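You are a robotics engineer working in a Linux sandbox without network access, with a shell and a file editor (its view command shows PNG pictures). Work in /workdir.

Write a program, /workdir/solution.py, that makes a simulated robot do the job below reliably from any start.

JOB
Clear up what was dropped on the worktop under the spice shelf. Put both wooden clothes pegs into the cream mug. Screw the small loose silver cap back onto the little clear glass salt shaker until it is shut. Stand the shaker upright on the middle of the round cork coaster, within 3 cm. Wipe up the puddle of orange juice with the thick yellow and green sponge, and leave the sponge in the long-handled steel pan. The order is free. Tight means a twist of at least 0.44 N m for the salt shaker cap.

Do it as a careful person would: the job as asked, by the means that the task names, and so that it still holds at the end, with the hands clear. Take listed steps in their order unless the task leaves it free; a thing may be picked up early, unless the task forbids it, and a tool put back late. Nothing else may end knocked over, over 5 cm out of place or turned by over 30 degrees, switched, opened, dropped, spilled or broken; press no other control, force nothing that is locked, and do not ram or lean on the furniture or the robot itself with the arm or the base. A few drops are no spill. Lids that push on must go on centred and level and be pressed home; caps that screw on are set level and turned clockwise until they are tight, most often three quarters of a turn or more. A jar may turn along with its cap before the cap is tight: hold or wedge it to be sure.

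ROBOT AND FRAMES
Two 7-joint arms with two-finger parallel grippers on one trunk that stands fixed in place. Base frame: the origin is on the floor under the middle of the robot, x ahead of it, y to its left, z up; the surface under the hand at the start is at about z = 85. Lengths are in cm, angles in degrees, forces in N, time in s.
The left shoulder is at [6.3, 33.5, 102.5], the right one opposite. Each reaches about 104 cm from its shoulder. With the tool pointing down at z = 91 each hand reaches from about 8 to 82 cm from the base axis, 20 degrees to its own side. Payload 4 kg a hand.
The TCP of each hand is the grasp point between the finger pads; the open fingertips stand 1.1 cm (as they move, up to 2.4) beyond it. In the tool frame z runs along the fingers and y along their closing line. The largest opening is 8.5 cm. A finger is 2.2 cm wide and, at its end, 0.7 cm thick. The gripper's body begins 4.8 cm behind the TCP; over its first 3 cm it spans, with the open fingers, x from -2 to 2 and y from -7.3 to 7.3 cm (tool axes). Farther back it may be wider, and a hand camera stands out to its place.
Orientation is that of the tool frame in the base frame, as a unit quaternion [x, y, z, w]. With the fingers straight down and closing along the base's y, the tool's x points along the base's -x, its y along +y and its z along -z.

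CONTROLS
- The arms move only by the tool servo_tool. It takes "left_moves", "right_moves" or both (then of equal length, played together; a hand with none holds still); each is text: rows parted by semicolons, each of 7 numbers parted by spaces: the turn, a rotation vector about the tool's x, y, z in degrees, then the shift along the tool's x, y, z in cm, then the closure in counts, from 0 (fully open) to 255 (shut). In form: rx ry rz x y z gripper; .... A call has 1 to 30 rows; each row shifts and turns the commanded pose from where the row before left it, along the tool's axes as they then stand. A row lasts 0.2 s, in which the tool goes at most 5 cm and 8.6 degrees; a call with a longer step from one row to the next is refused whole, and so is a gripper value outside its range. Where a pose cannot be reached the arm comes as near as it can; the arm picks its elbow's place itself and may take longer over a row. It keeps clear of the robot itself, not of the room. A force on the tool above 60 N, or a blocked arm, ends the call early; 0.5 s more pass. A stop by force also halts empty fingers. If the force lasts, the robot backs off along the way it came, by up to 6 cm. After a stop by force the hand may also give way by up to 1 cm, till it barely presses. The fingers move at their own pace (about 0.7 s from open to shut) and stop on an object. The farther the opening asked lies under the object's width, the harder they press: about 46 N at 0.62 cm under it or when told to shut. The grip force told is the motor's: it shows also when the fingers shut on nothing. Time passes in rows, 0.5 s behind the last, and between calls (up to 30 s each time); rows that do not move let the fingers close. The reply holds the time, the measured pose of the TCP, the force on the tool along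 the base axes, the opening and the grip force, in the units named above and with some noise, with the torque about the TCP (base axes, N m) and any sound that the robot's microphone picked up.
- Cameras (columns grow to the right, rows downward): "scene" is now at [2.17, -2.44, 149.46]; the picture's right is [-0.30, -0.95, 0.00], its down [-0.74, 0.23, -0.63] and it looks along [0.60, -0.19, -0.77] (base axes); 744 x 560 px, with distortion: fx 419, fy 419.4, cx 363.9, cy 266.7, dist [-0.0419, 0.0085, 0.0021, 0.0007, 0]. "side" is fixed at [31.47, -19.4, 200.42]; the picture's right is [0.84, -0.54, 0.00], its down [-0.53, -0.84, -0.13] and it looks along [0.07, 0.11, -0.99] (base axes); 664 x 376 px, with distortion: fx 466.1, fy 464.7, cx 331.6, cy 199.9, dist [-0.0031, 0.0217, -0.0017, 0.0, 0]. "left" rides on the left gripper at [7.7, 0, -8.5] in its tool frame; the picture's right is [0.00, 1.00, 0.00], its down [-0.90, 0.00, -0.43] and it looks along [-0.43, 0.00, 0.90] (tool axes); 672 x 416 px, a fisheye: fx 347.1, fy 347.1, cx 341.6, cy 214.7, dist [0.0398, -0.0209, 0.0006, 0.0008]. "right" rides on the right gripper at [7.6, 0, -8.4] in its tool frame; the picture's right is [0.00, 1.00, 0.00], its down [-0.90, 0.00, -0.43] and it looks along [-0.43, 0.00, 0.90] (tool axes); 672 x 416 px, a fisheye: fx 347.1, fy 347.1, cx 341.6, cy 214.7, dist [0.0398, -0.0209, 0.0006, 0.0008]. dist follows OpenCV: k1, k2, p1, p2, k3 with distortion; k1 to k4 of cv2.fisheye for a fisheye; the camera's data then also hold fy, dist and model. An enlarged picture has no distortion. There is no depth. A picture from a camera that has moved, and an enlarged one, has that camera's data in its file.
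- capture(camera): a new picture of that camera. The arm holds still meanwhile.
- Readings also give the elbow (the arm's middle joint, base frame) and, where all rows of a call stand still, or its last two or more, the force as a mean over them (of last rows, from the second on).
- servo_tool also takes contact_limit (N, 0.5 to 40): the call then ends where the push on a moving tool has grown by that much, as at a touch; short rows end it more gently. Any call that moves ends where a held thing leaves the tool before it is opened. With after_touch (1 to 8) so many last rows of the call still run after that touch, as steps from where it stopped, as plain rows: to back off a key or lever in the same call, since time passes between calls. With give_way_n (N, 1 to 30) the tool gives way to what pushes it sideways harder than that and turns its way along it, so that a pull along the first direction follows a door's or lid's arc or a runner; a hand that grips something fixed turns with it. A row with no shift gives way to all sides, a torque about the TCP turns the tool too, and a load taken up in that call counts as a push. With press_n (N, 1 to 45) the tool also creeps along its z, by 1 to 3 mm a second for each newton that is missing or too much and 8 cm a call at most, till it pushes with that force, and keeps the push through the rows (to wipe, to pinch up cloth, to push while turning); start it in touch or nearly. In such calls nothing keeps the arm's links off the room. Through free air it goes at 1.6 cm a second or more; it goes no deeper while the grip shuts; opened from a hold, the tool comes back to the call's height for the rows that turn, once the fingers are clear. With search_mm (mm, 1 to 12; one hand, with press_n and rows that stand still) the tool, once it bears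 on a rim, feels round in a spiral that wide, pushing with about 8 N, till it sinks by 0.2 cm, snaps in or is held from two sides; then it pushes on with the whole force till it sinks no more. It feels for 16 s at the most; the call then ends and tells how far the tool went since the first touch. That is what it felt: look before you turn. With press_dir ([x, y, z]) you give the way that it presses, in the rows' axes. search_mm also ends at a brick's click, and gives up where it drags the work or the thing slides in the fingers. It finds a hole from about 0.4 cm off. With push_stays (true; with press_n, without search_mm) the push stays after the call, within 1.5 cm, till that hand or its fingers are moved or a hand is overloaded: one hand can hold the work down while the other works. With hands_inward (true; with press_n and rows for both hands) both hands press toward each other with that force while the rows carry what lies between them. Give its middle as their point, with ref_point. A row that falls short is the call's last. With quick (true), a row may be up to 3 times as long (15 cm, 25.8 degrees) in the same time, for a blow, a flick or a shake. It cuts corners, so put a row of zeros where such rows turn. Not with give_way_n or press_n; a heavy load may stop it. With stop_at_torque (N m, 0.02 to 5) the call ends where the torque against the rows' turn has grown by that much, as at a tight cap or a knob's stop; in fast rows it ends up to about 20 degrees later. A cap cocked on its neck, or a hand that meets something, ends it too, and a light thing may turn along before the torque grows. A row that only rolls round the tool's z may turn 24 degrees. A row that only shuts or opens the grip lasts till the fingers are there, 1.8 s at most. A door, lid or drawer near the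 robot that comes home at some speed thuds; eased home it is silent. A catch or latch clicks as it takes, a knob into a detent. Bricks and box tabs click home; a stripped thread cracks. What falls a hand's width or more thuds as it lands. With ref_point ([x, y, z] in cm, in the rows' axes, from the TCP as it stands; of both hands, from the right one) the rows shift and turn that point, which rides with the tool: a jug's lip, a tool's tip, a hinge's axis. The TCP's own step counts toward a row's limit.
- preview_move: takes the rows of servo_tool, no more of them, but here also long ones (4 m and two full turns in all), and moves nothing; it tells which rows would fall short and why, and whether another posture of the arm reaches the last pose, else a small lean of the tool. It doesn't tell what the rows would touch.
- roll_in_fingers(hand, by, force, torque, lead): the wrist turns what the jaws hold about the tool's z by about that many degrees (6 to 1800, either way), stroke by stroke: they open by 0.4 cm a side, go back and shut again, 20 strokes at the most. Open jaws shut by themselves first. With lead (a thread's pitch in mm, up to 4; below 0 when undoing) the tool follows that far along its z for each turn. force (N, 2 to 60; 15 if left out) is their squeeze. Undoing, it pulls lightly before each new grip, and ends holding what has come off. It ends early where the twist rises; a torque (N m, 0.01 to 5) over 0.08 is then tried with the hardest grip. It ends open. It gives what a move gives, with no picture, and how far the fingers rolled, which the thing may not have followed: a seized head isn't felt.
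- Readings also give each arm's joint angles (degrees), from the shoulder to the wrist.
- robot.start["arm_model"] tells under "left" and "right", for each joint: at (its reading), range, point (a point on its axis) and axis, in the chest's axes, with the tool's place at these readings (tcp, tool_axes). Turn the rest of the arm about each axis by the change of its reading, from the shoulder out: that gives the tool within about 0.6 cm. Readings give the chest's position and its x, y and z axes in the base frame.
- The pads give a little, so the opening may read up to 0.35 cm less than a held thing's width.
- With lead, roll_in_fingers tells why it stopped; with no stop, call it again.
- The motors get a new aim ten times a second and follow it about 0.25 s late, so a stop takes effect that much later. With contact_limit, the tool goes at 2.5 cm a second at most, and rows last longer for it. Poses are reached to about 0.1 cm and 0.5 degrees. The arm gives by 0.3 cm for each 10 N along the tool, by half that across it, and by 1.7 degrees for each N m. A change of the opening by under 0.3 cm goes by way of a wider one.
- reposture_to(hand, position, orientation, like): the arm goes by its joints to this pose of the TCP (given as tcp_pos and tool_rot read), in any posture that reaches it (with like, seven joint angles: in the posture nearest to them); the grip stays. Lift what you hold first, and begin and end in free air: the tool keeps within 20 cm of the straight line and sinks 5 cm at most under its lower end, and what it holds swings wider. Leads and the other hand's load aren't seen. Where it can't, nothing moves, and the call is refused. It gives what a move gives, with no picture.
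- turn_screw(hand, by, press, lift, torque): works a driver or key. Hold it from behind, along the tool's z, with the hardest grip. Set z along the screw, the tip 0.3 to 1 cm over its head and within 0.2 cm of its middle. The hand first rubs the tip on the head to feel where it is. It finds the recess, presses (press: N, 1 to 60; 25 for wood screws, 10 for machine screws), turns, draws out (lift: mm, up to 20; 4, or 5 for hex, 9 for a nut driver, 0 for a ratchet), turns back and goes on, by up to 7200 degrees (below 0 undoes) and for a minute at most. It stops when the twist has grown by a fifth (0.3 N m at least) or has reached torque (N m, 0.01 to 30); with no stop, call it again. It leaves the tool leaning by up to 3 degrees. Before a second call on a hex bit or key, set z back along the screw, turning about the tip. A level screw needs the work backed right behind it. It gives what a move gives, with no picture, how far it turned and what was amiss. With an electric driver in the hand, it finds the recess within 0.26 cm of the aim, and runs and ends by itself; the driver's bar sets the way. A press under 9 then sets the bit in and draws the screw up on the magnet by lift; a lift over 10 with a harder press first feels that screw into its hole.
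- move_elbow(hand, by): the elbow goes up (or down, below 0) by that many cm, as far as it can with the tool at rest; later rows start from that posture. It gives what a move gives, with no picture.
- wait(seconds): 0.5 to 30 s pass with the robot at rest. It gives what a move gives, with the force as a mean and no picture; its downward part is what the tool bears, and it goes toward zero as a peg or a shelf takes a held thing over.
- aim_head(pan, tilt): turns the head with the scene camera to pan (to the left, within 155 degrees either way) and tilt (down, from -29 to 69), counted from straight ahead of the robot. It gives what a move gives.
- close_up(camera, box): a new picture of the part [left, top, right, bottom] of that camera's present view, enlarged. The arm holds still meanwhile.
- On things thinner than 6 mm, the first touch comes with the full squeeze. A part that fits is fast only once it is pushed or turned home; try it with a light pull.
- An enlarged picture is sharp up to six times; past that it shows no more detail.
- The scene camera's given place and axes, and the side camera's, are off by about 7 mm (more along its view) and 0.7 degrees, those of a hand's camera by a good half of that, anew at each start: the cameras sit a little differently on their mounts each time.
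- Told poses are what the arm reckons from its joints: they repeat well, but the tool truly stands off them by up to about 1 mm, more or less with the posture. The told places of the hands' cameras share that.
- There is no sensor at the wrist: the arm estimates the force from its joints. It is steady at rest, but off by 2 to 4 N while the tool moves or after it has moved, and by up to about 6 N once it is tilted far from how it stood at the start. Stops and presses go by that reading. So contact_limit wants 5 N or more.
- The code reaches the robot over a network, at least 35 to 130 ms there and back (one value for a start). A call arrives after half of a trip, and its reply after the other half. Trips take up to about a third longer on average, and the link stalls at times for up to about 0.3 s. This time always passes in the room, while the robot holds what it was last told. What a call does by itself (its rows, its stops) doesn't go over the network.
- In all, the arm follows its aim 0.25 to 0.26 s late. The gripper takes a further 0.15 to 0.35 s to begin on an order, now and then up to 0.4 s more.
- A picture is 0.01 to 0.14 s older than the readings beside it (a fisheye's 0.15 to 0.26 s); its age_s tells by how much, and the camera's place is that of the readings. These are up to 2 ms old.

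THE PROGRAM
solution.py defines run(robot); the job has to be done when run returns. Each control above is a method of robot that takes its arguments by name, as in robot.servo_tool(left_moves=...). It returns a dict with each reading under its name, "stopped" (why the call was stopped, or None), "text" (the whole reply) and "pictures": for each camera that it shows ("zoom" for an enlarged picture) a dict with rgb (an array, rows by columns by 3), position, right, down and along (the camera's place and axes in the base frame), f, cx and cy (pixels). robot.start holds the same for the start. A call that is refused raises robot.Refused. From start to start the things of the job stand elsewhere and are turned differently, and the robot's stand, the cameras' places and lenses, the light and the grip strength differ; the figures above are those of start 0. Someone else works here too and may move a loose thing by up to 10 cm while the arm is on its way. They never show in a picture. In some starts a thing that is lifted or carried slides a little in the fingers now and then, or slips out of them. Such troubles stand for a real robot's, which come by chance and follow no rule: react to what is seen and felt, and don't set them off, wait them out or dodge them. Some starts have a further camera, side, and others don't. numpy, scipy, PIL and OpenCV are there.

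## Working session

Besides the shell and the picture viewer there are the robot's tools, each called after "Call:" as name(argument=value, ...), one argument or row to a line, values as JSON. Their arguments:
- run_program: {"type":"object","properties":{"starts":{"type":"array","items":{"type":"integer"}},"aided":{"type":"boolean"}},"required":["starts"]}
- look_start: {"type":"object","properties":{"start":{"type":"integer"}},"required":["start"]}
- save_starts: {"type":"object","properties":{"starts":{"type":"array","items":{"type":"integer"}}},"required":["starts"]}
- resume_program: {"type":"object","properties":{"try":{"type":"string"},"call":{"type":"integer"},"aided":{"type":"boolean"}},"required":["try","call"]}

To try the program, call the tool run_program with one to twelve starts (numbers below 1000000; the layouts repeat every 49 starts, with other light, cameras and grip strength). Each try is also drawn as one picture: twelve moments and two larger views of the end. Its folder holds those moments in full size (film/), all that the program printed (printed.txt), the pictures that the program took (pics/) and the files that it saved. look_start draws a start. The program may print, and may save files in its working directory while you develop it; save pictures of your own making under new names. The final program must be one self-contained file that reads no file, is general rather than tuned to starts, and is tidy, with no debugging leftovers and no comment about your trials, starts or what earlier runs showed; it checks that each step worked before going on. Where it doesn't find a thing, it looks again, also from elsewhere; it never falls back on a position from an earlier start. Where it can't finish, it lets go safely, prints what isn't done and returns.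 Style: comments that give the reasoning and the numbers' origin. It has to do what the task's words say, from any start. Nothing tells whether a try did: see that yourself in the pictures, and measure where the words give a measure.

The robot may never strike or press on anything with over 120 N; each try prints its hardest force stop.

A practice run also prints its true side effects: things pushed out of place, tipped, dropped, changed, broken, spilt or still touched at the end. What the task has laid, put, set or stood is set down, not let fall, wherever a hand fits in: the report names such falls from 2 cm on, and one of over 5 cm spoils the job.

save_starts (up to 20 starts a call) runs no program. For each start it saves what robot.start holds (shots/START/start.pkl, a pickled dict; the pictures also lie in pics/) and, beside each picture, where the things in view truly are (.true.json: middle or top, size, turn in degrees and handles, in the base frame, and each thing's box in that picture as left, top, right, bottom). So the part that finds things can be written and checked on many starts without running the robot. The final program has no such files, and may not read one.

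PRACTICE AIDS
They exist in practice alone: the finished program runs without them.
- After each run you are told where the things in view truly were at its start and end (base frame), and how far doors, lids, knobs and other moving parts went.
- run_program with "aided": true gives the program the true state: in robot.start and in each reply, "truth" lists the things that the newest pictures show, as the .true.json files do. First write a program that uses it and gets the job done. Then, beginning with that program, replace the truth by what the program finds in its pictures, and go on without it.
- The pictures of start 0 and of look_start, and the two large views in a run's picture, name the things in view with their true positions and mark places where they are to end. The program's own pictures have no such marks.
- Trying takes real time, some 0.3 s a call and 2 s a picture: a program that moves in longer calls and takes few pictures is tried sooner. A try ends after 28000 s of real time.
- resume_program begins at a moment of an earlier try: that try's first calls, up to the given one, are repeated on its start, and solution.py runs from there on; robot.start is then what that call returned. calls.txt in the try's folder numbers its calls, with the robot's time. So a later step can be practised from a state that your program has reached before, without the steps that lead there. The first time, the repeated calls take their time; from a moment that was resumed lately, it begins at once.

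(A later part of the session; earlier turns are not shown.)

```bash
cd /workdir; cat src/30_view* src/40_room* src/45_calibrate*
```

```text
# ---------------------------------------------------------------------------
# Pictures and maps
# ---------------------------------------------------------------------------

class Grid:
    """A map of a level patch: rows run along x, columns along y."""

    def __init__(self, x, y, step):
        self.step = step
        self.x, self.y = np.arange(x[0], x[1], step), np.arange(y[0], y[1], step)
        self.xy = np.stack(np.meshgrid(self.x, self.y, indexing="ij"), -1)

    @classmethod
    def around(cls, xy, reach, step):
        return cls((xy[0] - reach, xy[0] + reach), (xy[1] - reach, xy[1] + reach), step)

    def at_height(self, z):
        return np.dstack([self.xy, np.full(self.xy.shape[:2], z)]).astype(np.float32)

    def place(self, cell):
        return np.array([self.x[0], self.y[0]]) + self.step * np.asarray(cell)

    def cell(self, xy):
        return (np.asarray(xy) - [self.x[0], self.y[0]]) / self.step


class View:
    """A picture with its camera's place and the part that the robot leaves free."""

    def __init__(self, camera, picture, robot_spheres):
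        self.camera = camera
        self.rgb = np.asarray(picture["rgb"], np.float32)
        self.model, self.dist = picture.get("model"), picture.get("dist")
        self.focal = np.array([picture["f"], picture.get("fy", picture["f"])])
        self.centre = np.array([picture["cx"], picture["cy"]])
        self.told_position = np.array(picture["position"], float)
        axes = np.array([picture["right"], picture["down"], picture["along"]], float).T
        self.told_axes = Rotation.from_matrix(axes).as_matrix()
        self.mount(np.zeros(6))
        self.free = self.clear_of(robot_spheres)
        self.tone = None

    def mount(self, error):
        """Corrects the camera's place by a shift and a turn in its own axes."""
        self.position = self.told_position + self.told_axes @ error[:3]
        self.axes = self.told_axes @ rotation(error[3:])

    def project(self, points):
        local = (np.asarray(points) - self.position) @ self.axes
        flat = local[..., :2] / np.maximum(local[..., 2:], 1e-3)
        square = (flat ** 2).sum(-1, keepdims=True)
        if self.model == "fisheye":
            radius = np.sqrt(square) + 1e-9
            angle = np.arctan(radius)
            flat = flat * angle * np.polyval(np.r_[self.dist[::-1], 1], angle ** 2) / radius
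        elif self.model:
            k1, k2, p1, p2, k3 = self.dist
            square = np.minimum(square, 4)  # the polynomial folds back far outside the picture
            flat = (flat * np.polyval([k3, k2, k1, 1], square) + square * [p2, p1]
                    + 2 * flat * (flat @ [p2, p1])[..., None])
        return flat * self.focal + self.centre

    def rays(self, pixels):
        flat = ((np.asarray(pixels, float) - self.centre) / self.focal).reshape(-1, 1, 2)
        if self.model:
            lens = cv2.fisheye if self.model == "fisheye" else cv2
            flat = lens.undistortPoints(flat, np.eye(3), np.array(self.dist, float))
        rays = np.c_[flat.reshape(-1, 2), np.ones(len(flat))] @ self.axes.T
        return rays / np.linalg.norm(rays, axis=1, keepdims=True)

    def clear_of(self, spheres):
        """Mask of the pixels whose rays miss all the spheres."""
        height, width = self.rgb.shape[:2]
        coarse = np.stack(np.meshgrid(np.arange(2, width, 4), np.arange(2, height, 4)), -1)
        offsets = spheres[:, :3] - self.position
        ranges = np.linalg.norm(offsets, axis=1)
        outside = ranges > spheres[:, 3] + 0.3
        cones = np.sqrt(ranges[outside] ** 2 - spheres[outside, 3] ** 2)
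        hidden = (self.rays(coarse) @ offsets[outside].T > cones).any(1).reshape(coarse.shape[:2])
        hidden = cv2.dilate(hidden.astype(np.uint8), np.ones((3, 3), np.uint8))
        free = 1 - cv2.resize(hidden, (width, height), interpolation=cv2.INTER_NEAREST)
        free[:3], free[-3:], free[:, :3], free[:, -3:] = 0, 0, 0, 0
        return free

    def sample(self, points, image=None):
        """The picture's values at a 2-D array of points, and where they count."""
        pixels = self.project(points).astype(np.float32)
        values = cv2.remap(self.rgb if image is None else image, pixels, None, cv2.INTER_LINEAR,
                           borderMode=cv2.BORDER_REPLICATE)
        return values, cv2.remap(self.free, pixels, None, cv2.INTER_NEAREST) > 0

    def balance(self, grid, reference=None):
        """Takes out exposure and colour cast: the logarithms of the colours are
        counted from those of the marble.  Sets the picture's tone, which is
        (red over green, green over blue, brightness)."""
        logs = np.log(self.rgb + 4)
        tone = np.dstack([logs[..., 0] - logs[..., 1], logs[..., 1] - logs[..., 2], logs.mean(2)])
        values, seen = self.sample(grid.at_height(TABLE), tone)
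        if reference is not None:
            values, seen = values - reference, seen & np.isfinite(reference[..., 0])
        self.tone = tone - np.median(values[seen] if seen.any() else tone.reshape(-1, 3), axis=0)

    def sharpness(self, points):
        """Pixels to a centimetre at these points."""
        return self.focal[0] / np.linalg.norm(np.asarray(points) - self.position, axis=-1)


def blur(image, sigma):
    return cv2.GaussianBlur(np.asarray(image, np.float32), (0, 0), sigma)


def ramp(value, low, high):
    """0 up to low, 1 from high on (or the other way round, if high is the smaller)."""
    return np.clip((value - low) / (high - low), 0, 1)


def consensus(views, grid, z):
    """The median tone that the views show at a height, or NaN where none sees it.
    What truly lies at this height stays sharp, while all else is smeared out."""
    points, tones = grid.at_height(z), []
    for view in views:
        tone, seen = view.sample(points, view.tone)
        tones.append(np.where(seen[..., None], tone, np.nan))
    return middle(tones)


def middle(maps):
    """The median over a list of maps, passing over NaN; faster than numpy's own."""
    ranked = np.sort(np.array(maps, np.float32), axis=0)
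    count = np.isfinite(ranked).sum(0)[None]
    return (np.take_along_axis(ranked, np.maximum(count - 1, 0) // 2, 0)[0]
            + np.take_along_axis(ranked, count // 2, 0)[0]) / 2


def edge_field(views, grid, z):
    """The edges that the views agree on at a height: their strength, up to 1, times
    the cosine and sine of twice their normal's angle, so that the sign of the
    contrast doesn't matter.  NaN where no view sees."""
    points, total, count = grid.at_height(z), 0, 0
    for view in views:
        light, seen = view.sample(points, view.tone[..., 2])
        gx, gy = np.gradient(blur(light, max(0.7, 0.07 / grid.step)), grid.step)
        total += np.dstack([gx * gx - gy * gy, 2 * gx * gy]) * (seen / (gx * gx + gy * gy + 0.25))[..., None]
        count += seen
    return np.where(count[..., None] > 0, total / np.maximum(count, min(len(views), 3))[..., None], np.nan)


def average(field, kernel):
    """A map's mean under a kernel at every place, over the cells that were seen;
    NaN where those are less than 40 % of it."""
    seen = np.isfinite(field)
    kernel = kernel.astype(np.float32)
    total = cv2.filter2D(np.where(seen, field, 0).astype(np.float32), -1, kernel, borderType=cv2.BORDER_CONSTANT)
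    cover = cv2.filter2D(seen.astype(np.float32), -1, np.abs(kernel), borderType=cv2.BORDER_CONSTANT)
    return np.where(cover > 0.4 * np.abs(kernel).sum(), total / np.maximum(cover, 1e-6), np.nan)


def kernel_points(reach, step):
    ticks = step * np.arange(-int(reach / step), int(reach / step) + 1)
    return np.stack(np.meshgrid(ticks, ticks, indexing="ij"), -1)


# ---------------------------------------------------------------------------
# The room
# ---------------------------------------------------------------------------

@dataclass
class Room:
    """Where the wall behind the worktop (x) and the one on its right (y) stand."""
    back: float
    side: float

    @property
    def front(self):
        return self.back - 63  # the worktop's depth

    @classmethod
    def measure(cls, views):
        """The worktop is darker than the walls, so each wall's foot is the
        line along which the pictures most steadily get brighter outwards."""
        grid = Grid((10, 110), (-80, 30), 0.25)
        maps = [view.sample(grid.at_height(TABLE)) for view in views]

        def border(axis, outwards, span, along):
            across, other = (grid.x, grid.y) if axis == 0 else (grid.y, grid.x)
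            keep = (other > along[0]) & (other < along[1])
            votes, weight = np.zeros(len(across)), np.full(len(across), 0.2 * keep.sum())
            for rgb, seen in maps:
                light = np.moveaxis(np.log(rgb.mean(2) + 8), axis, 0)[:, keep]
                light = ndimage.uniform_filter(light, (5, 9))
                seen = ndimage.minimum_filter1d(np.moveaxis(seen, axis, 0)[:, keep], 13, axis=0)
                step = outwards * (np.roll(light, -3, 0) - np.roll(light, 3, 0))
                votes += (np.tanh(step / 0.4) * seen).sum(1)
                weight += seen.sum(1)
            score = np.where((across > span[0]) & (across < span[1]), votes / weight, -1)
            return float(across[np.argmax(score)])

        back = border(0, 1, (72, 107), (-45, 25))
        return cls(back, border(1, -1, (-77, -42), (back - 60, back - 3)))

    def solids(self):
        """The fixtures, measured in pictures from the two walls: a shelf 25 cm
        deep, 46.5 cm over the worktop, with jars on it and brackets under it,
        and the tap, 110 to 121 cm from the side wall.  The robot's trunk is
        kept clear too, since rows would fall short near it."""
        return [block("wall", (-150, 200), (self.side - 50, self.side), (0, 300)),
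                block("back wall", (self.back, self.back + 50), (-200, 200), (0, 300)),
                block("worktop", (self.front, self.back + 50), (-200, 200), (0, TABLE)),
                block("shelf", (self.back - 25, self.back), (-200, 200), (TABLE + 46.5, 200)),
                block("brackets", (self.back - 9, self.back), (-200, 200), (TABLE + 35, 200)),
                block("tap", (self.back - 27, self.back), (self.side + 108, self.side + 123), (0, TABLE + 31)),
                Solid("trunk", np.zeros(2), 165, radius=10)]

    def grid(self, step):
        """The worktop from the side wall to the sink, which begins 88 cm from it."""
        return Grid((self.front - 1, self.back), (self.side, self.side + 90), step)


# ---------------------------------------------------------------------------
# Finding how the cameras sit on their mounts
# ---------------------------------------------------------------------------

def marble_pattern(view, grid):
    """The worktop's veins as a view shows them, without light and shade."""
    rgb, seen = view.sample(grid.at_height(TABLE))
    light = np.log(rgb.mean(2) + 10)
    return blur(light, 0.12 / grid.step) - blur(light, 0.8 / grid.step), seen


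def plane_drift(view, xy):
    """How a worktop point seems to move (2 x 6) with each part of a mount error."""
    ray = np.r_[xy, TABLE] - view.position
    moves = np.vstack([view.axes.T, np.radians(np.cross(view.axes.T, ray))])
    return (moves[:, :2] - np.outer(moves[:, 2], ray[:2] / ray[2])).T


def tie_points(views, grid, reach):
    """Patches of marble found again in two views: (first, second, place, offset)."""
    maps = [marble_pattern(view, grid) for view in views]
    half, search = int(3.0 / grid.step), int(reach / grid.step)
    edge, ties = half + search, []
    for i, j in itertools.product(*(range(edge, size - edge, 2 * half) for size in grid.xy.shape[:2])):
        wide, narrow = np.s_[i - edge:i + edge, j - edge:j + edge], np.s_[i - half:i + half, j - half:j + half]
        showing = [k for k, (_, seen) in enumerate(maps) if seen[narrow].all()]
        showing.sort(key=lambda k: np.linalg.norm(views[k].position[:2] - grid.xy[i, j]))
        for first, second in ((a, b) for a in showing[:2] for b in showing if a != b):
            match = cv2.matchTemplate(maps[second][0][wide], maps[first][0][narrow], cv2.TM_CCOEFF_NORMED)
            cell, best = peak(match)
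            if best > 0.7 and np.abs(cell - search).max() < search - 1:
                ties.append((first, second, grid.xy[i, j], (cell - search) * grid.step))
    return ties


def peak(score):
    """The highest cell of a map, to a fraction of a cell, and its value."""
    cell = np.array(np.unravel_index(np.argmax(score), score.shape))
    fine = cell.astype(float)
    for axis, unit in enumerate(np.eye(2, dtype=int)):
        if 0 < cell[axis] < score.shape[axis] - 1:
            before, top, after = (score[tuple(cell + k * unit)] for k in (-1, 0, 1))
            if np.isfinite(before + after) and before + after < 2 * top:
                fine[axis] += (before - after) / (2 * (before - 2 * top + after))
    return fine, float(score[tuple(cell)])


def calibrate(views, room):
    """Finds each camera's mount error (cm and degrees, in its own axes) from the
    marble, which all views must show at the same places, and corrects the views.
    Each view may differ a little more, as the told poses are off by about 1 mm."""
    cameras = sorted({view.camera for view in views})
    spread = np.r_[np.concatenate([np.full(6, 0.7 if name == "scene" else 0.4) for name in cameras]),
                   np.full(6 * len(views), 0.05)]
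    slots = [np.r_[6 * cameras.index(view.camera) + np.arange(6), 6 * (len(cameras) + k) + np.arange(6)]
             for k, view in enumerate(views)]
    errors = np.zeros(len(spread))
    for step, reach in ((0.2, 3.6), (0.125, 0.75)):
        ties = tie_points(views, room.grid(step), reach)
        design, offsets = np.zeros((len(ties), 2, len(spread))), np.array([tie[3] for tie in ties]).reshape(-1, 2)
        for row, (first, second, xy, _) in zip(design, ties):
            row[:, slots[first]] += np.tile(plane_drift(views[first], xy), 2)
            row[:, slots[second]] -= np.tile(plane_drift(views[second], xy), 2)
        change = np.zeros(len(spread))
        # Patches on things that stand on the worktop don't fit, and lose their weight.
        for tolerance in reach * np.geomspace(1, 0.04, 8):
            misfit = np.linalg.norm(design @ change - offsets, axis=1)
            weight = (1 / (1 + (misfit / tolerance) ** 2) / 0.1)[:, None]
            rows = (design * weight[..., None]).reshape(-1, len(spread))
            change = np.linalg.solve(rows.T @ rows + np.diag(spread ** -2.0),
                                     rows.T @ (offsets * weight).ravel() - errors / spread ** 2)
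        errors += change
        for view, slot in zip(views, slots):
            view.mount(errors[slot[:6]] + errors[slot[6:]])
    return {name: errors[6 * k:6 * k + 6] for k, name in enumerate(cameras)}
```

```bash
cd /workdir; cat src/50_motion*
```

```text
# ---------------------------------------------------------------------------
# Planning and carrying out moves
# ---------------------------------------------------------------------------

class Trouble(Exception):
    """A step did not go as planned; the job looks again and retries it."""


NO_LOAD = np.zeros((0, 4))
PAD_SPHERES = 16  # the first spheres of hand_spheres() are the finger pads


@dataclass
class Leg:
    """A straight move, with one end pose for each option that is weighed."""
    poses: np.ndarray
    opening: float
    load: np.ndarray = None  # spheres of what the hand holds, in the tool's frame
    touching: tuple = ()     # solids that the pads and the load may meet
    ignoring: tuple = ()     # solids, or the other "arm", that will be elsewhere by then
    margin: float = 0.25


@dataclass
class Plan:
    hand: str
    option: int
    route: np.ndarray   # waypoints up to the first leg's end
    poses: np.ndarray   # each leg's end
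    joints: np.ndarray  # the posture after the last leg
    opening: float      # of the fingers on the route
    cost: float


class Motion:
    """Plays moves through in a model of the arm before the robot makes them,
    since servo_tool does not keep the arm off the room."""

    TRAVEL_MARGIN = 1.0  # least clearance on the way; the lagging arm cuts corners
    COMFORT = 2.5        # more clearance than the margin plus this is worth nothing

    def __init__(self, robot):
        self.robot = robot
        self.reading = dict(robot.start)
        self.arms = {hand: Arm(robot.start["arm_model"][hand], robot.start["chest position"],
                               robot.start["chest axes"]) for hand in HANDS}
        self.counts = {hand: counts_for(self.opening(hand)) for hand in HANDS}
        self.load = {hand: NO_LOAD for hand in HANDS}
        self.solids = lambda: []
        self.random = np.random.default_rng(0)

    # -- readings ----------------------------------------------------------

    def call(self, control, **arguments):
        try:
            reply = getattr(self.robot, control)(**arguments)
        except self.robot.Refused as refusal:
            raise Trouble(f"{control} was refused: {refusal}") from None
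        self.reading.update(reply)
        return reply

    def joints(self, hand):
        return np.array(self.reading[hand + "_joint angles"], float)

    def opening(self, hand):
        return self.reading[hand + "_opening"]

    def tool(self, hand):
        return (np.array(self.reading[hand + "_tcp_pos"], float),
                Rotation.from_quat(self.reading[hand + "_tool_rot"]).as_matrix())

    def pose(self, hand):
        return self.unwound(hand, pose_of(*self.tool(hand)), self.joints(hand)[6])

    def unwound(self, hand, poses, last_joint=0.0):
        """The last joint reads about the yaw less the arm's own heading, which
        tells how many whole turns belong in the yaw."""
        arm, poses = self.arms[hand], np.array(poses, float)
        wrist = poses[..., :3] - 31 * axes_of(poses)[..., 2] - arm.shoulder
        expected = np.degrees(np.arctan2(wrist[..., 1], wrist[..., 0])) + arm.axes[0, 2] * last_joint
        poses[..., 5] = expected + wrap(poses[..., 5] - expected)
        return poses

    def body(self, hand):
        """The spheres (x, y, z, radius) of an arm as it stands, with its load."""
        spheres = np.vstack([hand_spheres(self.opening(hand)), self.load[hand]])
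        centres, radii = self.arms[hand].spheres(self.joints(hand)[None], spheres)
        return np.c_[centres[0], radii]

    @contextmanager
    def supposing(self, plan, opening):
        """Lets the other hand plan as if this plan had been carried out."""
        reading = self.reading
        self.reading = {**reading, plan.hand + "_joint angles": plan.joints, plan.hand + "_opening": opening}
        try:
            yield
        finally:
            self.reading = reading

    # -- planning ----------------------------------------------------------

    def clearance(self, hand, centres, radii, leg):
        """Least gap for each set of spheres: pads, rest of the hand, load, links."""
        centres, radii = centres.astype(np.float32), radii.astype(np.float32)
        first_load = len(hand_spheres(0))
        meant_to_touch = np.zeros(len(radii), bool)
        meant_to_touch[:PAD_SPHERES] = True
        meant_to_touch[first_load:first_load + len(self.shape(leg)) - first_load] = True
        gap = np.full(len(centres), 9.0, np.float32)
        lowest = (centres[..., 2] - radii).min(0)
        for solid in self.solids():
            near = lowest < solid.top + 4
            if solid.name in leg.touching:
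                near &= ~meant_to_touch
            if near.any() and solid.name not in leg.ignoring:
                distance = (solid.distance(centres[:, near]) - radii[near]).min(1)
                # The worktop's height is known far better than any other face.
                gap = np.minimum(gap, distance * 3 if solid.name == "worktop" else distance)
        if "arm" not in leg.ignoring:
            other = self.body(other_hand(hand)).astype(np.float32)
            other = other[other[:, 3] > 0.8]
            big = radii > 0.8
            squares = ((centres[:, big] ** 2).sum(-1)[..., None] + (other[:, :3] ** 2).sum(1)
                       - 2 * centres[:, big] @ other[:, :3].T)
            # The thick links are modelled more roughly than the fingers, and get more room.
            distance = (np.sqrt(np.maximum(squares, 0)) - 1.1 * other[:, 3]).min(2) - 1.1 * radii[big]
            gap = np.minimum(gap, distance.min(1) - 0.2)
        return gap

    @staticmethod
    def shape(leg):
        return np.vstack([hand_spheres(leg.opening), NO_LOAD if leg.load is None else leg.load])

    def crowding(self, spare):
        """The cost of a clearance beyond the margin; none at all rules a move out."""
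        return np.where(spare < 0, np.inf, 4 * np.maximum(0, 1 - spare / self.COMFORT) ** 2)

    def hand_costs(self, hand, legs):
        """A quick first weighing of the options, by the hand alone and its reach."""
        cost = 0
        for leg in legs:
            spheres, axes = self.shape(leg), axes_of(leg.poses)
            centres = leg.poses[:, None, :3] + spheres[:, :3] @ axes.transpose(0, 2, 1)
            spare = self.clearance(hand, centres, spheres[:, 3], leg) - leg.margin
            # Upper arm and forearm together span 73.5 cm, folded up 24.
            span = np.linalg.norm(leg.poses[:, :3] - 31 * axes[..., 2] - self.arms[hand].shoulder, axis=1)
            cost = np.maximum(cost, self.crowding(spare) + np.where((span > 72.5) | (span < 26), np.inf, 0))
        return cost

    def play(self, hand, joints, start, leg, fine):
        """Follows a leg from the start poses: the postures at its end, the least
        clearance, and the least room that the joints had."""
        arm, spheres = self.arms[hand], self.shape(leg)
        count = int(np.ceil(steps_between(start, leg.poses, 1.0 if fine else 3.0, 7.0).max()))
        poses = start + np.linspace(0, 1, max(count, 1) + 1)[1:, None, None] * (leg.poses - start)
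        trail = [joints]
        for pose, tool in zip(poses, axes_of(poses)):
            trail.append(arm.follow(trail[-1], tool, pose[:, :3]))
        trail = np.array(trail)
        visited = trail[1:].reshape(-1, 7)
        gap = self.clearance(hand, *arm.spheres(visited, spheres), leg)
        # A start close to a limit is no fault as long as the move leads away from it.
        slack = arm.slack(trail[1:]) + np.maximum(0, 6 - arm.slack(joints))
        # Near a singular posture the joints whirl, and the model no longer holds.
        whirl = np.abs(np.diff(trail, axis=0)).max(2) > 25
        lost = np.linalg.norm(arm.forward(trail[-1])[3] - leg.poses[:, :3], axis=1) > 0.3
        return trail[-1], gap.reshape(len(poses), -1).min(0), np.where(whirl | lost, -1, slack).min(0)

    def routes(self, hand, start, goal, scatter):
        """Pairs of waypoints between two poses: up, across and down at several
        heights, with and without drawing back from under the shelf; or random."""
        def lifted(pose, height, back):
            inward = self.arms[hand].shoulder[:2] - pose[:2]
            inward *= back * np.clip(np.linalg.norm(inward) - 35, 0, 16) / np.linalg.norm(inward)
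            return shifted(pose, *inward, max(0, height - pose[2]))

        if not scatter:
            return [(lifted(start, height, first), lifted(goal, height, second))
                    for height in (0, 100, 108) for first in (0, 1) for second in (0, 1)]
        pairs = []
        for _ in range(24):
            ends = [lifted(pose, self.random.uniform(92, 114), self.random.uniform(0, 1)) for pose in (start, goal)]
            for end in ends:
                end += self.random.normal(0, 1, 6) * [4, 6, 0, 15, 15, 20] * self.random.integers(2)
            pairs.append(tuple(ends))
        return pairs

    def plan(self, hand, legs, costs=0.0, after=None):
        """The best of the options, or None.  The first leg is reached by a route
        from where the arm stands, or from the end of an earlier plan."""
        start, joints = (self.pose(hand), self.joints(hand)) if after is None else (after.poses[-1], after.joints)
        turns = self.unwound(hand, legs[0].poses) - legs[0].poses
        legs = [replace(leg, poses=leg.poses + turns) for leg in legs]
        legs[0] = replace(legs[0], margin=max(legs[0].margin, self.TRAVEL_MARGIN))
        costs = costs + np.zeros(len(turns))
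        first_guess = costs + self.hand_costs(hand, legs) + steps_between(start, legs[0].poses, 60, 150)
        order = [i for i in np.argsort(first_guess) if np.isfinite(first_guess[i])]
        batches = [(order[i:i + 10], False) for i in range(0, min(len(order), 40), 10)]
        batches += [(order[i:20:4], True) for i in range(min(len(order), 4))]
        for options, scatter in batches:
            tries = [(i, pair) for i in options for pair in self.routes(hand, start, legs[0].poses[i], scatter)]
            plan = self.best_of(hand, start, joints, legs, costs, tries)
            if plan:
                return plan
        return None

    def best_of(self, hand, start, joints, legs, costs, tries):
        options, vias = np.array([i for i, _ in tries]), np.array([pair for _, pair in tries])
        stages = [replace(legs[0], poses=vias[:, 0]), replace(legs[0], poses=vias[:, 1])]
        stages += [replace(leg, poses=leg.poses[options]) for leg in legs]
        # The arm may begin closer to something than the margin; it must then not come closer still.
        at_start = self.clearance(hand, *self.arms[hand].spheres(joints[None], self.shape(legs[0])), legs[0])[0]
        alive, cost = np.arange(len(tries)), costs[options]
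        poses, joints = np.tile(start, (len(tries), 1)), np.tile(joints, (len(tries), 1))
        for k, stage in enumerate(stages):
            stage = replace(stage, poses=stage.poses[alive])
            joints, gap, slack = self.play(hand, joints, poses, stage, fine=k > 2)
            margin = min(stage.margin, at_start - 0.1) if k < 2 else stage.margin
            cost = (cost + 0.5 * self.crowding(gap - margin) + steps_between(poses, stage.poses, 60, 150)
                    + np.where(slack < 4, np.inf, np.maximum(0, 1 - slack / 25) ** 2))
            keep = np.isfinite(cost)
            if not keep.any():
                return None
            alive, cost, joints, poses = alive[keep], cost[keep], joints[keep], stage.poses[keep]
        best = np.argmin(cost)
        ends = np.array([stage.poses[alive[best]] for stage in stages])
        return Plan(hand, options[alive[best]], ends[:3], ends[2:], joints[best], legs[0].opening, cost[best])

    # -- moving ------------------------------------------------------------

    def follow(self, hand, waypoints, speed=3.5, **limits):
        """Goes straight from waypoint to waypoint, at so many cm a row, with a row
        of rest at each.  Returns why the robot stopped early, if it did."""
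        poses = [self.pose(hand)]
        for goal in np.atleast_2d(waypoints):
            start, count = poses[-1], int(np.ceil(steps_between(poses[-1], goal, speed, 7.0)))
            while count:
                line = np.linspace(start, goal, count + 1)
                axes = axes_of(line)
                if np.linalg.norm(rotation_vector(axes[:-1].transpose(0, 2, 1) @ axes[1:]), axis=1).max() < 7.5:
                    poses += list(line[1:]) + [goal]
                    break
                count += 1
        for first in range(1, len(poses), 30):
            part = np.array(poses[first:first + 30])
            position, axes = self.tool(hand)
            rows = []
            for next_position, next_axes in zip(part[:, :3], axes_of(part)):
                rows.append(np.r_[rotation_vector(axes.T @ next_axes), (next_position - position) @ axes])
                position, axes = next_position, next_axes
            stopped = self.servo(hand, rows, **limits)
            if stopped:
                return stopped
            if "press_n" not in limits and steps_between(self.pose(hand), part[-1], 0.8, 2.5) > 1:
                return "the arm fell short"
        return None

    def servo(self, hand, rows, **limits):
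        text = "; ".join(" ".join(f"{value:.4f}" for value in row) + f" {self.counts[hand]}" for row in rows)
        return self.call("servo_tool", **{hand + "_moves": text}, **limits)["stopped"]

    def go(self, hand, waypoints, speed=3.5, **limits):
        stopped = self.follow(hand, waypoints, speed, **limits)
        if stopped:
            raise Trouble(f"the {hand} hand was stopped: {stopped}")

    def set_fingers(self, hand, opening):
        self.counts[hand] = counts_for(opening)
        self.servo(hand, [np.zeros(6)])
        return self.opening(hand)

    def travel(self, hand, poses, costs=0.0):
        """Goes to the best of some poses in free air.  False if none can be reached."""
        plan = self.plan(hand, [Leg(np.atleast_2d(poses), self.opening(hand), self.load[hand])], costs)
        if plan:
            self.go(hand, plan.route)
        return plan is not None

    def straighten(self, hand):
        """Rows let the upper arm twist bit by bit, until the elbow hangs out
        sideways.  High in free air the joints can be set right on the spot:
        elbow up, and the wrist in the middle of its range."""
        arm, pose, joints = self.arms[hand], self.pose(hand), self.joints(hand)
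        if abs(joints[2]) < 25 or pose[2] < 105 or len(self.load[hand]):
            return
        pose[5] = bearing(pose[:2] - arm.shoulder[:2])
        like, leg = arm.elbow_up(pose), Leg(pose[None], self.opening(hand))
        way = np.linspace(joints, like, 30)
        if self.clearance(hand, *arm.spheres(way, self.shape(leg)), leg).min() > self.TRAVEL_MARGIN:
            self.call("reposture_to", hand=hand, position=pose[:3].tolist(), like=like.tolist(),
                      orientation=Rotation.from_matrix(axes_of(pose)).as_quat().tolist())


def other_hand(hand):
    return HANDS[1 - HANDS.index(hand)]
```

```bash
cd /workdir; cat src/60_things* src/65_glass* src/70_eyes*
```

```text
# ---------------------------------------------------------------------------
# The things and how they are recognised
#
# Sizes and colours were measured in calibrated pictures of the things.
# ---------------------------------------------------------------------------

def shape(name, height, half=(0.0, 0.0), radius=0.0, wall=0.0):
    return Solid(name, np.zeros(2), TABLE + height, half, radius, wall=wall, bottom=TABLE)


# In the order in which they are looked for: the plainest first.
SHAPES = {solid.name: solid for solid in (
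    shape("carton", 20.6, (3.05, 4.5)), shape("bottle", 27.3, (2.6, 2.6), 1.4),
    shape("pad", 0.9, (7.5, 5.0)), shape("coaster", 0.6, radius=5.0),
    shape("sponge", 3.2, (4.1, 2.6), 0.4), shape("mug", 9.5, radius=3.95, wall=0.45),
    shape("pan", 7.2, radius=7.3, wall=0.7), shape("cap", 1.3, radius=1.8),
    shape("peg", 1.0, (3.6, 0.68)), shape("shaker", 7.8, radius=2.1))}
# Rims: (height over the worktop, radius, width) of the band of edges they show.
RIMS = {"mug": (9.45, 3.7, 0.18), "pan": (7.0, 7.05, 0.2), "cap": (1.3, 1.58, 0.07)}
# Tall things are found by the lower edge of their coloured print, at these heights.
TALL = {"carton": 0.7, "bottle": 6.0}
# Handles: (distance from the axis, height) of two points on their top, and half their width.
HANDLES = {"mug": ((4.7, 7.6), (6.4, 7.4), 0.55), "pan": ((12.0, 8.1), (20.5, 9.3), 1.1)}


def kind_of(name):
    return name.split()[0]


def with_handle(solid):
    """The solids that make up a thing; a handle points along the thing's yaw."""
    if solid.name not in HANDLES:
        return [solid]
    inner, outer, radius, top = (4.7, 7.0, 0.8, 8.4) if solid.name == "mug" else (8.0, 20.5, 1.4, 9.9)
    return [solid, Solid("handle", solid.xy + heading(solid.yaw) * (inner + outer) / 2, TABLE + top,
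                         ((outer - inner) / 2, 0), radius, solid.yaw)]


def colour(kind, tone):
    """How well a tone fits a material, from 0 to 1.  All of the marble's colours,
    from slate to beige, lie on the line red = yellow / 2; wood and metal lie
    on the red side of it, by a tint of 0.09 and 0.05."""
    red, yellow, light = np.moveaxis(tone, -1, 0)
    tint = red - yellow / 2
    if kind in ("sponge", "carton"):
        return ramp(red, -0.15, -0.3)
    if kind == "bottle":
        return ramp(yellow, 0.5, 0.8) * ramp(red, 0.3, 0.22) * ramp(red, -0.1, 0.0)
    if kind == "pad":
        return ramp(tint, 0.1, 0.2) * ramp(yellow, 0.35, 0.25)
    if kind == "coaster":
        return ramp(red, 0.14, 0.22) * ramp(red, 0.44, 0.37) * ramp(yellow, 0.1, 0.2)
    if kind == "juice":
        return ramp(red, 0.3, 0.38) * ramp(yellow, 0.3, 0.4)
    if kind == "peg":
        return ramp(tint, 0.015, 0.085) * ramp(yellow, 0.0, 0.12)
    if kind == "mug":
        return ramp(yellow, 0.0, 0.08) * ramp(red, 0.24, 0.18) * ramp(red, -0.05, 0.02)
    if kind == "mug handle":
        return ramp(light, 0.0, 1.2) * ramp(tint, -0.06, -0.02)
    if kind == "pan handle":
        return ramp(light, -0.1, -0.4) * ramp(tint, 0.02, 0.06)
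    return ramp(tint, 0.01, 0.04) * ramp(yellow, 0.09, 0.02)  # bare metal


def outline_score(solid, field, step, yaw, band, from_front=False):
    """How much more of a colour lies within a solid's outline than in a band round
    it.  A tall thing hides what is behind it, so only the band in front counts."""
    points = kernel_points(np.hypot(*solid.half) + solid.radius + band + step, step)
    outside = replace(solid, yaw=yaw).beside(points)
    inside = ramp(outside, step / 2, -step / 2)
    around = (1 - inside) * ramp(outside, band + step / 2, band - step / 2)
    if from_front:
        inside, around = inside * (points[..., 0] < -1), around * (points[..., 0] < -1)
    return average(field, inside) - average(field, around)


def ring_score(edges, step, radius, width):
    """How well the edges run along a circle: about 0.7 for a true rim."""
    points = kernel_points(radius + 2 * width + step, step)
    angle = np.arctan2(points[..., 1], points[..., 0])
    ring = np.exp(-0.5 * ((np.linalg.norm(points, axis=-1) - radius) / max(width, step / 2)) ** 2)
    return 2 / np.pi * (average(edges[..., 0], ring * np.cos(2 * angle))
                        + average(edges[..., 1], ring * np.sin(2 * angle)))


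def disc_mean(field, step, radius):
    return average(field, np.linalg.norm(kernel_points(radius + step, step), axis=-1) <= radius)


def search(name, views, grid, known=(), yaws=None, allowed=True, height=0.0):
    """The best place for a thing among the allowed cells of a grid, as (score, solid).
    Scores run up to about 1, and are -1 where nothing is seen.  Known things are
    no candidates.  The thing may be raised by a height."""
    kind = kind_of(name)
    solid, best = replace(SHAPES[kind], name=name), (-1.0, None)
    taken = np.zeros(grid.xy.shape[:2], bool)
    for other in known:
        taken |= other.beside(grid.xy) < 0.3
    if kind in RIMS:
        level, radius, width = RIMS[kind]
        tone = consensus(views, grid, TABLE + level + height)
        score = ring_score(edge_field(views, grid, TABLE + level + height), grid.step, radius, width)
        score *= 0.6 + 0.8 * disc_mean(colour(kind, tone), grid.step, radius)
        if kind == "cap":  # it mirrors the ceiling, which makes it brighter than the marble
            score *= 0.4 + 0.6 * ramp(outline_score(replace(solid, radius=radius), tone[..., 2], grid.step, 0, 0.6), 0, 0.6)
        scores = [(0.0, score * ~taken)]
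    else:
        field = colour(kind, consensus(views, grid, TABLE + TALL[kind] if kind in TALL else solid.top - 0.2 + height))
        field[taken] = 0
        if kind in TALL or not solid.half[0]:
            yaws = [0]
        scores = ((yaw, outline_score(solid, field, grid.step, yaw, 0.6 if kind == "peg" else 1.2, kind in TALL))
                  for yaw in (range(0, 180, 10) if yaws is None else yaws))
    for yaw, score in scores:
        cell, value = peak(np.where(allowed & np.isfinite(score), score, -1.0))
        if value > best[0]:
            best = value, replace(solid, yaw=float(yaw)).at(grid.place(cell), TABLE + height)
    return best


def search_near(solid, views, reach, known=()):
    """Searches within a reach of where a thing is taken to be: finely and at about
    the same yaw if the reach is short, else coarsely first."""
    size, fine = np.hypot(*solid.half) + solid.radius, reach < 2
    grid = Grid.around(solid.xy, size + reach + 1.3, (0.06 if size < 4 else 0.1) if fine else 0.15)
    allowed = np.linalg.norm(grid.xy - solid.xy, axis=-1) <= reach
    yaws = solid.yaw + np.arange(-12, 13, 2) if fine else None
    score, found = search(solid.name, views, grid, known, yaws, allowed, solid.bottom - TABLE)
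    if found and not fine:
        return search_near(found, views, 0.8, known)
    return score, found


def handle_bearing(solid, views):
    """(score, bearing) of the strip that stands out most in the handle's colour."""
    near, far, half = HANDLES[solid.name]
    angles, (reach, height) = np.arange(0, 360, 3), np.linspace(near, far, 8).T
    across = half * np.array([-2.4, -1.7, -0.5, 0, 0.5, 1.7, 2.4])
    points = np.empty((len(angles), len(across), len(reach), 3))
    points[..., :2] = solid.xy + (heading(angles).T[:, None, None] * reach[:, None]
                                  + heading(angles + 90).T[:, None, None] * across[:, None, None])
    points[..., 2] = TABLE + height
    votes = []
    for view in views:
        tone, seen = view.sample(points.reshape(len(angles), -1, 3), view.tone)
        strips = np.where(seen, colour(solid.name + " handle", tone), np.nan).reshape(points.shape[:3]).mean(2)
        votes.append(strips[:, 2:5].mean(1) - np.maximum(strips[:, :2].mean(1), strips[:, 5:].mean(1)))
    score = np.nansum(votes, 0) / np.maximum(np.isfinite(votes).sum(0), 1)
    return score.max(), float(angles[np.argmax(score)])


def in_sight(view, solid, others):
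    """The share of a thing's outline that neither the robot nor other things hide."""
    ring = heading(np.arange(0, 360, 30)).T
    outline = (ring * solid.radius + np.clip(2 * ring, -1, 1) * solid.half) @ [heading(solid.yaw), heading(solid.yaw + 90)]
    level = TABLE + TALL[solid.name] if solid.name in TALL else solid.top
    points = np.c_[solid.xy + outline, np.full(len(ring), level)]
    seen = view.sample(points[None])[1][0]
    sight = view.position - points
    rays = points + np.arange(0.5, 40, 1.0)[:, None, None] * sight / np.linalg.norm(sight, axis=1, keepdims=True)
    for other in others:
        seen &= (replace(other, wall=0.0).distance(rays) > 0).all(0)
    return seen.mean()


def wet_cells(views, grid, known):
    """Where juice lies.  Single cells of its colour are grain."""
    wet = colour("juice", consensus(views, grid, TABLE)) > 0.5
    for solid in known:
        wet &= solid.beside(grid.xy) > 0.5
    return ndimage.binary_opening(wet, np.ones((2, 2)))


# ---------------------------------------------------------------------------
# Seeing the glass shaker
#
# Clear glass is all but invisible in plain pictures.  Enlarged to 25 pixels a
# centimetre or more, though, the marble's veins are soft while the glass still
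# has hair-thin edges, and those are matched with the outline it should have.
# ---------------------------------------------------------------------------

# The shaker's outer radius at heights over its foot, fitted to those edges.
SHAKER_PROFILE = np.array([(0.25, 2.08), (0.9, 2.06), (1.6, 2.0), (2.5, 1.94), (3.5, 1.9), (4.5, 1.86),
                           (5.2, 1.8), (5.8, 1.68), (6.4, 1.53), (7.0, 1.49), (7.8, 1.47)])


def fine_edges(view):
    """Like edge_field, but in the picture itself, for its finest detail only, and
    measured against the grain and the veins round about."""
    light = np.sqrt(view.rgb.mean(2) + 5)
    down, right = np.gradient(blur(light, 0.6) - blur(light, 1.5))
    energy = blur(right * right + down * down, 1.3)
    grain = np.exp(blur(np.log(energy + 1e-9), 15))
    edges = blur(np.dstack([right * right - down * down, 2 * right * down]), 1.3) / (energy + 2.5 * grain)[..., None]
    return np.where(view.free[..., None] > 0, edges, np.nan).astype(np.float32)


def outline_votes(view, edges, centres, axis, radius, taper=0.0, angle=None, side=1):
    """How well the picture's edges follow a body of revolution at one of its rings:
    where the line of sight grazes it on one side, or at an angle from its near point."""
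    sight = view.position - centres
    along = sight @ axis
    inward = sight - along[..., None] * axis
    distance = np.linalg.norm(inward, axis=-1, keepdims=True) + 1e-6
    inward /= distance
    across = np.cross(axis, inward)
    if angle is None:
        cos = np.clip((radius - taper * along[..., None]) / distance, -0.95, 0.95)
        sin = side * np.sqrt(1 - cos ** 2)
    else:
        cos, sin = heading(angle)
    normal = cos * inward + sin * across
    tangent = axis - taper * normal if angle is None else cos * across - sin * inward
    pixels = view.project(centres + radius * normal)
    run = (view.project(centres + radius * normal + 0.1 * tangent) - pixels) @ [1, 1j]
    run = (run / (np.abs(run) + 1e-9)) ** 2
    column, row = np.clip(np.rint(pixels), 0, np.array(edges.shape[1::-1]) - 1).astype(int).T
    found = edges[row, column]  # the picture's border is NaN
    return -found[..., 0] * run.real - found[..., 1] * run.imag


def shaker_parts(view, edges, feet, axis, stride):
    """Mean votes (4, n) for the shaker's two sides, foot and lip; NaN for a hidden part."""
    heights = np.arange(1.0, 7.1, 0.33)
    radii = np.interp(heights, *SHAKER_PROFILE.T)
    tapers = np.minimum(-np.gradient(radii, heights), 0.15)
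    parts = [[dict(height=h, radius=r, taper=t, side=side) for h, r, t in zip(heights, radii, tapers)]
             for side in (1, -1)]
    parts.append([dict(height=0.25, radius=2.08, angle=angle) for angle in range(-75, 76, 15)])
    parts.append([dict(height=7.8, radius=1.47, angle=angle) for angle in range(110, 251, 14)])
    means = []
    for probes in parts:
        votes = np.array([outline_votes(view, edges, feet + probe.pop("height") * axis, axis, **probe)
                          for probe in probes[stride // 2::stride]])
        seen = np.isfinite(votes).sum(0)
        means.append(np.where(seen > 0.4 * len(votes), np.nansum(votes, 0) / np.maximum(seen, 1), np.nan))
    return np.array(means)


def shaker_score(view, edges, feet, axis=UP, stride=1):
    """A geometric mean, so that a few strong edges of some other thing don't pass
    for the whole outline.  A hidden part counts as a poor one."""
    parts = np.nan_to_num(shaker_parts(view, edges, feet, axis, stride), nan=0.05)
    return np.exp(np.average(np.log(np.maximum(parts, -0.05) + 0.1), 0, (3, 3, 2, 2))) - 0.1


def shaker_near(solid, views, reach, known=()):
    """Like search_near, for the open shaker in enlarged pictures."""
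    edges = [fine_edges(view) for view in views]
    best, xy = -1.0, solid.xy
    for span, step in ((reach, 0.1), (0.12, 0.03)):
        feet = Grid.around(xy, span, step).at_height(solid.bottom).reshape(-1, 3)
        for other in known:
            feet = feet[other.beside(feet) > 1.5]
        if not len(feet):
            return -1.0, None
        # A third of the outline is enough to weed out most places.
        for stride in (3, 1):
            score = np.mean([shaker_score(*pair, feet, UP, stride) for pair in zip(views, edges)], 0)
            feet, best = feet[np.argsort(-score)[:300]], score.max()
        xy = feet[0, :2]
    return best, solid.at(xy, solid.bottom)


# ---------------------------------------------------------------------------
# Keeping track of the things
# ---------------------------------------------------------------------------

# The least score that counts as seen: about half way between the thing's own and
# the best that marble, shadows and the other things reach.
LEAST_SCORE = {"carton": 0.5, "bottle": 0.6, "pad": 0.4, "coaster": 0.4, "sponge": 0.4, "mug": 0.62,
               "pan": 0.25, "cap": 0.45, "peg": 0.26, "shaker": 0.2}
MOVED = 11.0        # someone may move a thing by 10 cm
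PAN_FLOOR = TABLE + 0.6
SHUT_HEIGHT = 8.2   # of the shaker with its cap screwed home


class Eyes:
    """Takes the pictures, and knows where the room, the things and the juice are."""

    def __init__(self, motion):
        self.motion = motion
        self.mounts, self.marble, self.scene = {}, None, None
        self.things = {}               # what stands free, by name
        self.juice = np.zeros((0, 2))  # the wet places
        self.puddle = None             # where the juice was first seen
        self.capped = False            # whether the cap sits on the shaker
        self.wary = True               # whether unknown things may stand anywhere
        self.surveys = 0
        self.first_views = [self.view_of(camera, motion.robot.start["pictures"][camera])
                            for camera in ("scene",) + HANDS]
        self.room = Room.measure(self.first_views)
        motion.solids = self.solids

    def solids(self):
        solids = self.room.solids() + [part for solid in self.things.values() for part in with_handle(solid)]
        if self.wary:  # nothing is taller than the mug, but for the groceries along the wall
            solids += [block("anything", (self.room.front, self.room.back), (-200, 200), (0, TABLE + 10.5)),
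                       block("groceries", (self.room.back - 13, self.room.back), (-200, 200), (0, TABLE + 28))]
        return solids

    def thing(self, name):
        if name not in self.things:
            raise Trouble(f"the {name} has not been found")
        return self.things[name]

    # -- pictures ----------------------------------------------------------

    def view_of(self, camera, picture):
        view = View(camera, picture, np.vstack([self.motion.body(hand) for hand in HANDS]) + [0, 0, 0, 0.4])
        if self.mounts:
            view.mount(self.mounts[camera])
            view.balance(self.room.grid(0.5), self.marble)
        return view

    def look(self, camera):
        return self.view_of(camera, self.motion.call("capture", camera=camera)["pictures"][camera])

    def zoom(self, view, point, half_width):
        """An enlarged picture round a point, from a camera that still stands as in the view."""
        size = np.array(view.rgb.shape[1::-1])
        half = size * min(half_width * view.sharpness(point) / size[0], 0.5)
        centre = np.clip(view.project(point), half, size - half)
        reply = self.motion.call("close_up", camera=view.camera, box=np.r_[centre - half, centre + half].astype(int).tolist())
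        return self.view_of(view.camera, reply["pictures"]["zoom"])

    def park(self, hand):
        """Takes a hand up and aside, out of the other's way and the head's view."""
        rest = make_pose([43, 43], 112, 10) if hand == "left" else make_pose([41, max(-36, self.room.side + 18)], 113, 0)
        self.motion.straighten(hand)
        if not self.motion.travel(hand, [rest, shifted(rest, x=-8), shifted(rest, x=-8, z=6, yaw=30)], np.arange(3) * 3):
            return False
        self.motion.straighten(hand)
        return True

    def lookouts(self):
        """Takes each hand over its half of the worktop and yields its views.  Under
        the shelf it has to lean.  Each survey looks from a little elsewhere."""
        aside = (0, 5, -4)[self.surveys % 3]
        for hand, lanes in (("right", (20, 44)), ("left", (78, 56))):
            for lane, order in zip(lanes, (1, -1)):
                for depth, lean in ((17, 0), (23, 20), (30, 40))[::order]:
                    poses = [make_pose([self.room.front + depth - back, self.room.side + lane + aside],
                                       108 + back / 2, 0, lean) for back in (0, 3, 6, 9, 12)]
                    if self.motion.travel(hand, poses, np.arange(5) * 3):
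                        yield self.look(hand)
            self.park(hand)

    def look_at(self, xy):
        """A view of a place from above, by the nearer free hand that gets there."""
        for hand in HANDS if xy[1] > 0 else HANDS[::-1]:
            options = [(make_pose(xy - (3 + lean / 3) * heading(yaw), 103, yaw, lean), abs(yaw) / 60)
                       for yaw in range(-90, 91, 30) for lean in (20, 40)]
            if self.motion.travel(hand, *map(np.array, zip(*options))):
                return self.look(hand)
        return None

    # -- looking everything over -------------------------------------------

    def survey(self):
        """Finds all things anew, with both hands empty."""
        for hand in HANDS:
            self.park(hand)
        self.wary = True
        if not self.mounts:
            sight = np.r_[self.room.front + 24, self.room.side + 45, TABLE] - self.first_views[0].position
            self.motion.call("aim_head", pan=bearing(sight), tilt=bearing([np.hypot(*sight[:2]), -sight[2]]))
        self.scene = self.look("scene")
        views = [self.zoom(self.scene, [self.room.front + depth, self.room.side + lane, TABLE + 2], 26)
                 for depth in (10, 27, 46) for lane in (22, 62)]
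        views += list(self.lookouts())
        if not self.mounts:
            self.learn_cameras(views)
        shaker, self.things = self.things.get("shaker"), {}
        for name in list(SHAPES)[:-2] + ["peg 1", "peg 2"]:
            self.find(name, views)
            if name == "pan":
                self.find_juice(views)
        if self.capped:
            self.find_shut_shaker(views)
        else:
            hint = shaker or self.things.get("cap")
            self.find_open_shaker(hint.xy if hint else np.zeros(2))
        self.wary, self.surveys = False, self.surveys + 1

    def learn_cameras(self, views):
        """The start's hand pictures are turned the other way round, which helps to
        tell a camera's shift from its turn."""
        self.mounts = calibrate(views + [self.scene] + self.first_views[1:], self.room)
        self.room = Room.measure(views)
        grid = self.room.grid(0.5)
        for view in views:
            view.balance(grid)
        self.marble = consensus(views, grid, TABLE)
        for view in views:
            view.balance(grid, self.marble)

    def lookalikes(self, name):
        """What could be mistaken for a thing.  Carton and bottle also colour
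        the part of the map that lies behind them."""
        if kind_of(name) not in ("sponge", "cap", "peg", "shaker", "juice"):
            return []
        known = [replace(solid, xy=solid.xy + [10, 0], half=np.add(solid.half, [10, 1])) if solid.name in TALL else solid
                 for solid in self.things.values() if solid.name != name and (name != "sponge" or solid.name in TALL)]
        if name == "shaker":
            return [solid for solid in known if solid.top > TABLE + 1.1]
        if kind_of(name) == "peg" and len(self.juice):
            known.append(Solid("juice", self.juice.mean(0), TABLE, tuple(np.ptp(self.juice, axis=0) / 2)))
        return known

    def find(self, name, views):
        known = self.lookalikes(name)
        score, solid = search(name, views, self.room.grid(0.2), known)
        if solid:
            score, solid = search_near(solid, views, 0.8, known)
        if score < LEAST_SCORE[kind_of(name)] or (name == "cap" and self.capped):
            return
        if name in HANDLES:
            solid.yaw = handle_bearing(solid, views)[1]
        self.things[name] = solid
        if name == "pan" and self.sponge_in_pan():
            self.things["sponge"] = self.things["sponge"].at(self.things["sponge"].xy, PAN_FLOOR)

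    def sponge_in_pan(self):
        sponge, pan = self.things.get("sponge"), self.things.get("pan")
        return bool(sponge and pan and np.linalg.norm(sponge.xy - pan.xy) < 4)

    def find_juice(self, views):
        """At first the largest wet patch; after that all that is wet round it."""
        grid = self.room.grid(0.2) if self.puddle is None else Grid.around(self.puddle, 11, 0.15)
        wet = wet_cells(views, grid, self.lookalikes("juice"))
        if self.puddle is None:
            labels, _ = ndimage.label(wet)
            sizes = np.bincount(labels.ravel(), wet.ravel()) * grid.step ** 2
            if sizes.max() > 4:
                self.puddle = grid.xy[labels == np.argmax(sizes)].mean(0)
                self.find_juice(views)
        else:
            self.juice = grid.xy[wet]

    def find_shut_shaker(self, views):
        """With its cap on, the shaker is found by the cap, on the worktop or the coaster."""
        found = []
        for foot in (TABLE, SHAPES["coaster"].top):
            raised = foot + SHUT_HEIGHT - SHAPES["cap"].top
            _, cap = search("cap", views, self.room.grid(0.2), self.lookalikes("shaker"), height=raised)
            if cap:
                found.append(self.seek(replace(SHAPES["shaker"], top=TABLE + SHUT_HEIGHT).at(cap.xy, foot), views, 0.8))
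        merit, shaker = max(found, key=lambda pair: pair[0], default=(0, None))
        if merit >= 1:
            self.things["shaker"] = shaker

    def scan_for_shaker(self, view, hint, reach=200.0):
        """Candidates (score, solid) from enlarged parts of a view, the best first.
        The parts nearest to a hint are taken first, and a clear find ends the scan."""
        spots = hint + np.array(list(itertools.product(12.0 * np.arange(-6, 7), 17.0 * np.arange(-6, 7))))
        spots = spots[(np.abs(spots - hint).max(1) < reach + 7)
                      & (block("", (self.room.front, self.room.back), (self.room.side, self.room.side + 90), (0, 1)).beside(spots) < 4)]
        found = []
        for xy in sorted(spots, key=lambda xy: np.linalg.norm(xy - hint)):
            point = np.r_[xy, TABLE + 4]
            # Enlarged six times, it takes 4 pixels a centimetre to show the glass.
            if view.sharpness(point) > (4 if view.camera == "scene" else 9) and view.sample(point[None, None])[1].all():
                found.append(shaker_near(SHAPES["shaker"].at(xy, TABLE), [self.zoom(view, point, 12)], 10.5,
                                         self.lookalikes("shaker")))
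                if found[-1][0] > 0.3:
                    break
        return sorted((pair for pair in found if pair[0] > 0.12), key=lambda pair: -pair[0])

    def find_open_shaker(self, hint):
        """The head looks first, then the hands.  A hand confirms a candidate from nearby."""
        for view in itertools.chain([self.scene], self.lookouts()):
            for _, candidate in self.scan_for_shaker(view, hint)[:3]:
                closer = self.look_at(candidate.xy)
                merit, shaker = self.seek(candidate, [closer], 2.5) if closer else (0, None)
                for hand in HANDS:
                    self.park(hand)
                if merit >= 1:
                    self.things["shaker"] = shaker
                    return

    # -- looking again -----------------------------------------------------

    def seek(self, solid, views, reach):
        """Looks for a thing near its place: (merit, solid); a merit of 1 or more is a find."""
        kind, known = kind_of(solid.name), self.lookalikes(solid.name)
        if kind == "shaker" and self.capped:
            score, cap = search_near(SHAPES["cap"].at(solid.xy, solid.top - 1.3), views, reach, known)
            return score / LEAST_SCORE["cap"], cap and solid.at(cap.xy, solid.bottom)
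        if kind == "shaker" and reach > 3:
            score, found = (self.scan_for_shaker(views[0], solid.xy, reach) or [(0, None)])[0]
            return self.seek(found, views, 2.5) if score > LEAST_SCORE[kind] else (0, None)
        if kind == "shaker":
            point = np.r_[solid.xy, solid.bottom + 4]
            zooms = [self.zoom(view, point, 12 if view.camera == "scene" else 8) for view in views]
            score, found = shaker_near(solid, zooms, reach, known)
        else:
            score, found = search_near(solid, views, reach, known)
        if found and kind in HANDLES:
            clear, angle = handle_bearing(found, views) if reach > 3 else (0, 0)
            found.yaw = angle if clear > 0.2 else solid.yaw
        return score / LEAST_SCORE[kind], found

    def showing(self, solid, views):
        """The views that show most of a thing, the sharpest first."""
        others = [other for other in self.things.values() if other.name != solid.name]
        views = [view for view in views if in_sight(view, solid, others) > 0.55
                 and (solid.name not in TALL or view.camera == "scene")]
        return sorted(views, key=lambda view: -view.sharpness(np.r_[solid.xy, solid.top]))

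    def track(self, name, views, exact, anyway=False):
        """Whether a thing is still there or nearby; None if its place is hidden.
        Its place is renewed if it has moved, or if it is wanted exactly."""
        solid = self.things[name]
        clear = self.showing(solid, views)
        for view in clear:
            merit, found = self.seek(solid, [view], 1.2)
            if merit >= 1:
                if np.linalg.norm(found.xy - solid.xy) > 1.0:  # at the search's border, so not yet the peak
                    break
                if exact and view.camera != "scene":
                    self.things[name] = found
                return True
        for view in views if clear or exact or anyway else ():
            merit, found = self.seek(solid, [view], MOVED)
            if merit >= 1.15 and self.showing(found, [view]):
                if np.linalg.norm(found.xy - solid.xy) > 1.5:
                    print(f"The {name} has moved by {np.linalg.norm(found.xy - solid.xy):.0f} cm.")
                self.things[name] = found
                return True
        return False if clear else None

    def check(self, hand=None, target=None):
        """Looks whether the things round a hand, or all, still stand where they did.
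        The target must be seen; of the others only large ones can surely be missed."""
        self.scene = self.look("scene")
        views = [self.look(hand), self.scene] if hand else [self.scene]
        for name in sorted(self.things, key=lambda name: name != target):
            if hand and self.things[name].beside(self.motion.pose(hand)) > 25:
                continue
            there = self.track(name, views, name == target)
            if (name == target and not there) or (there is False and name in ("mug", "pan", "sponge")):
                raise Trouble(f"the {name} is not where it was")
        return views

    def has_left(self, name, hand):
        """Whether a thing is seen at a new place.  The hand may hide it at the old one."""
        before = self.things[name]
        self.track(name, [self.look(hand), self.look("scene")], False, anyway=True)
        return np.linalg.norm(self.things[name].xy - before.xy) > 1.5
```

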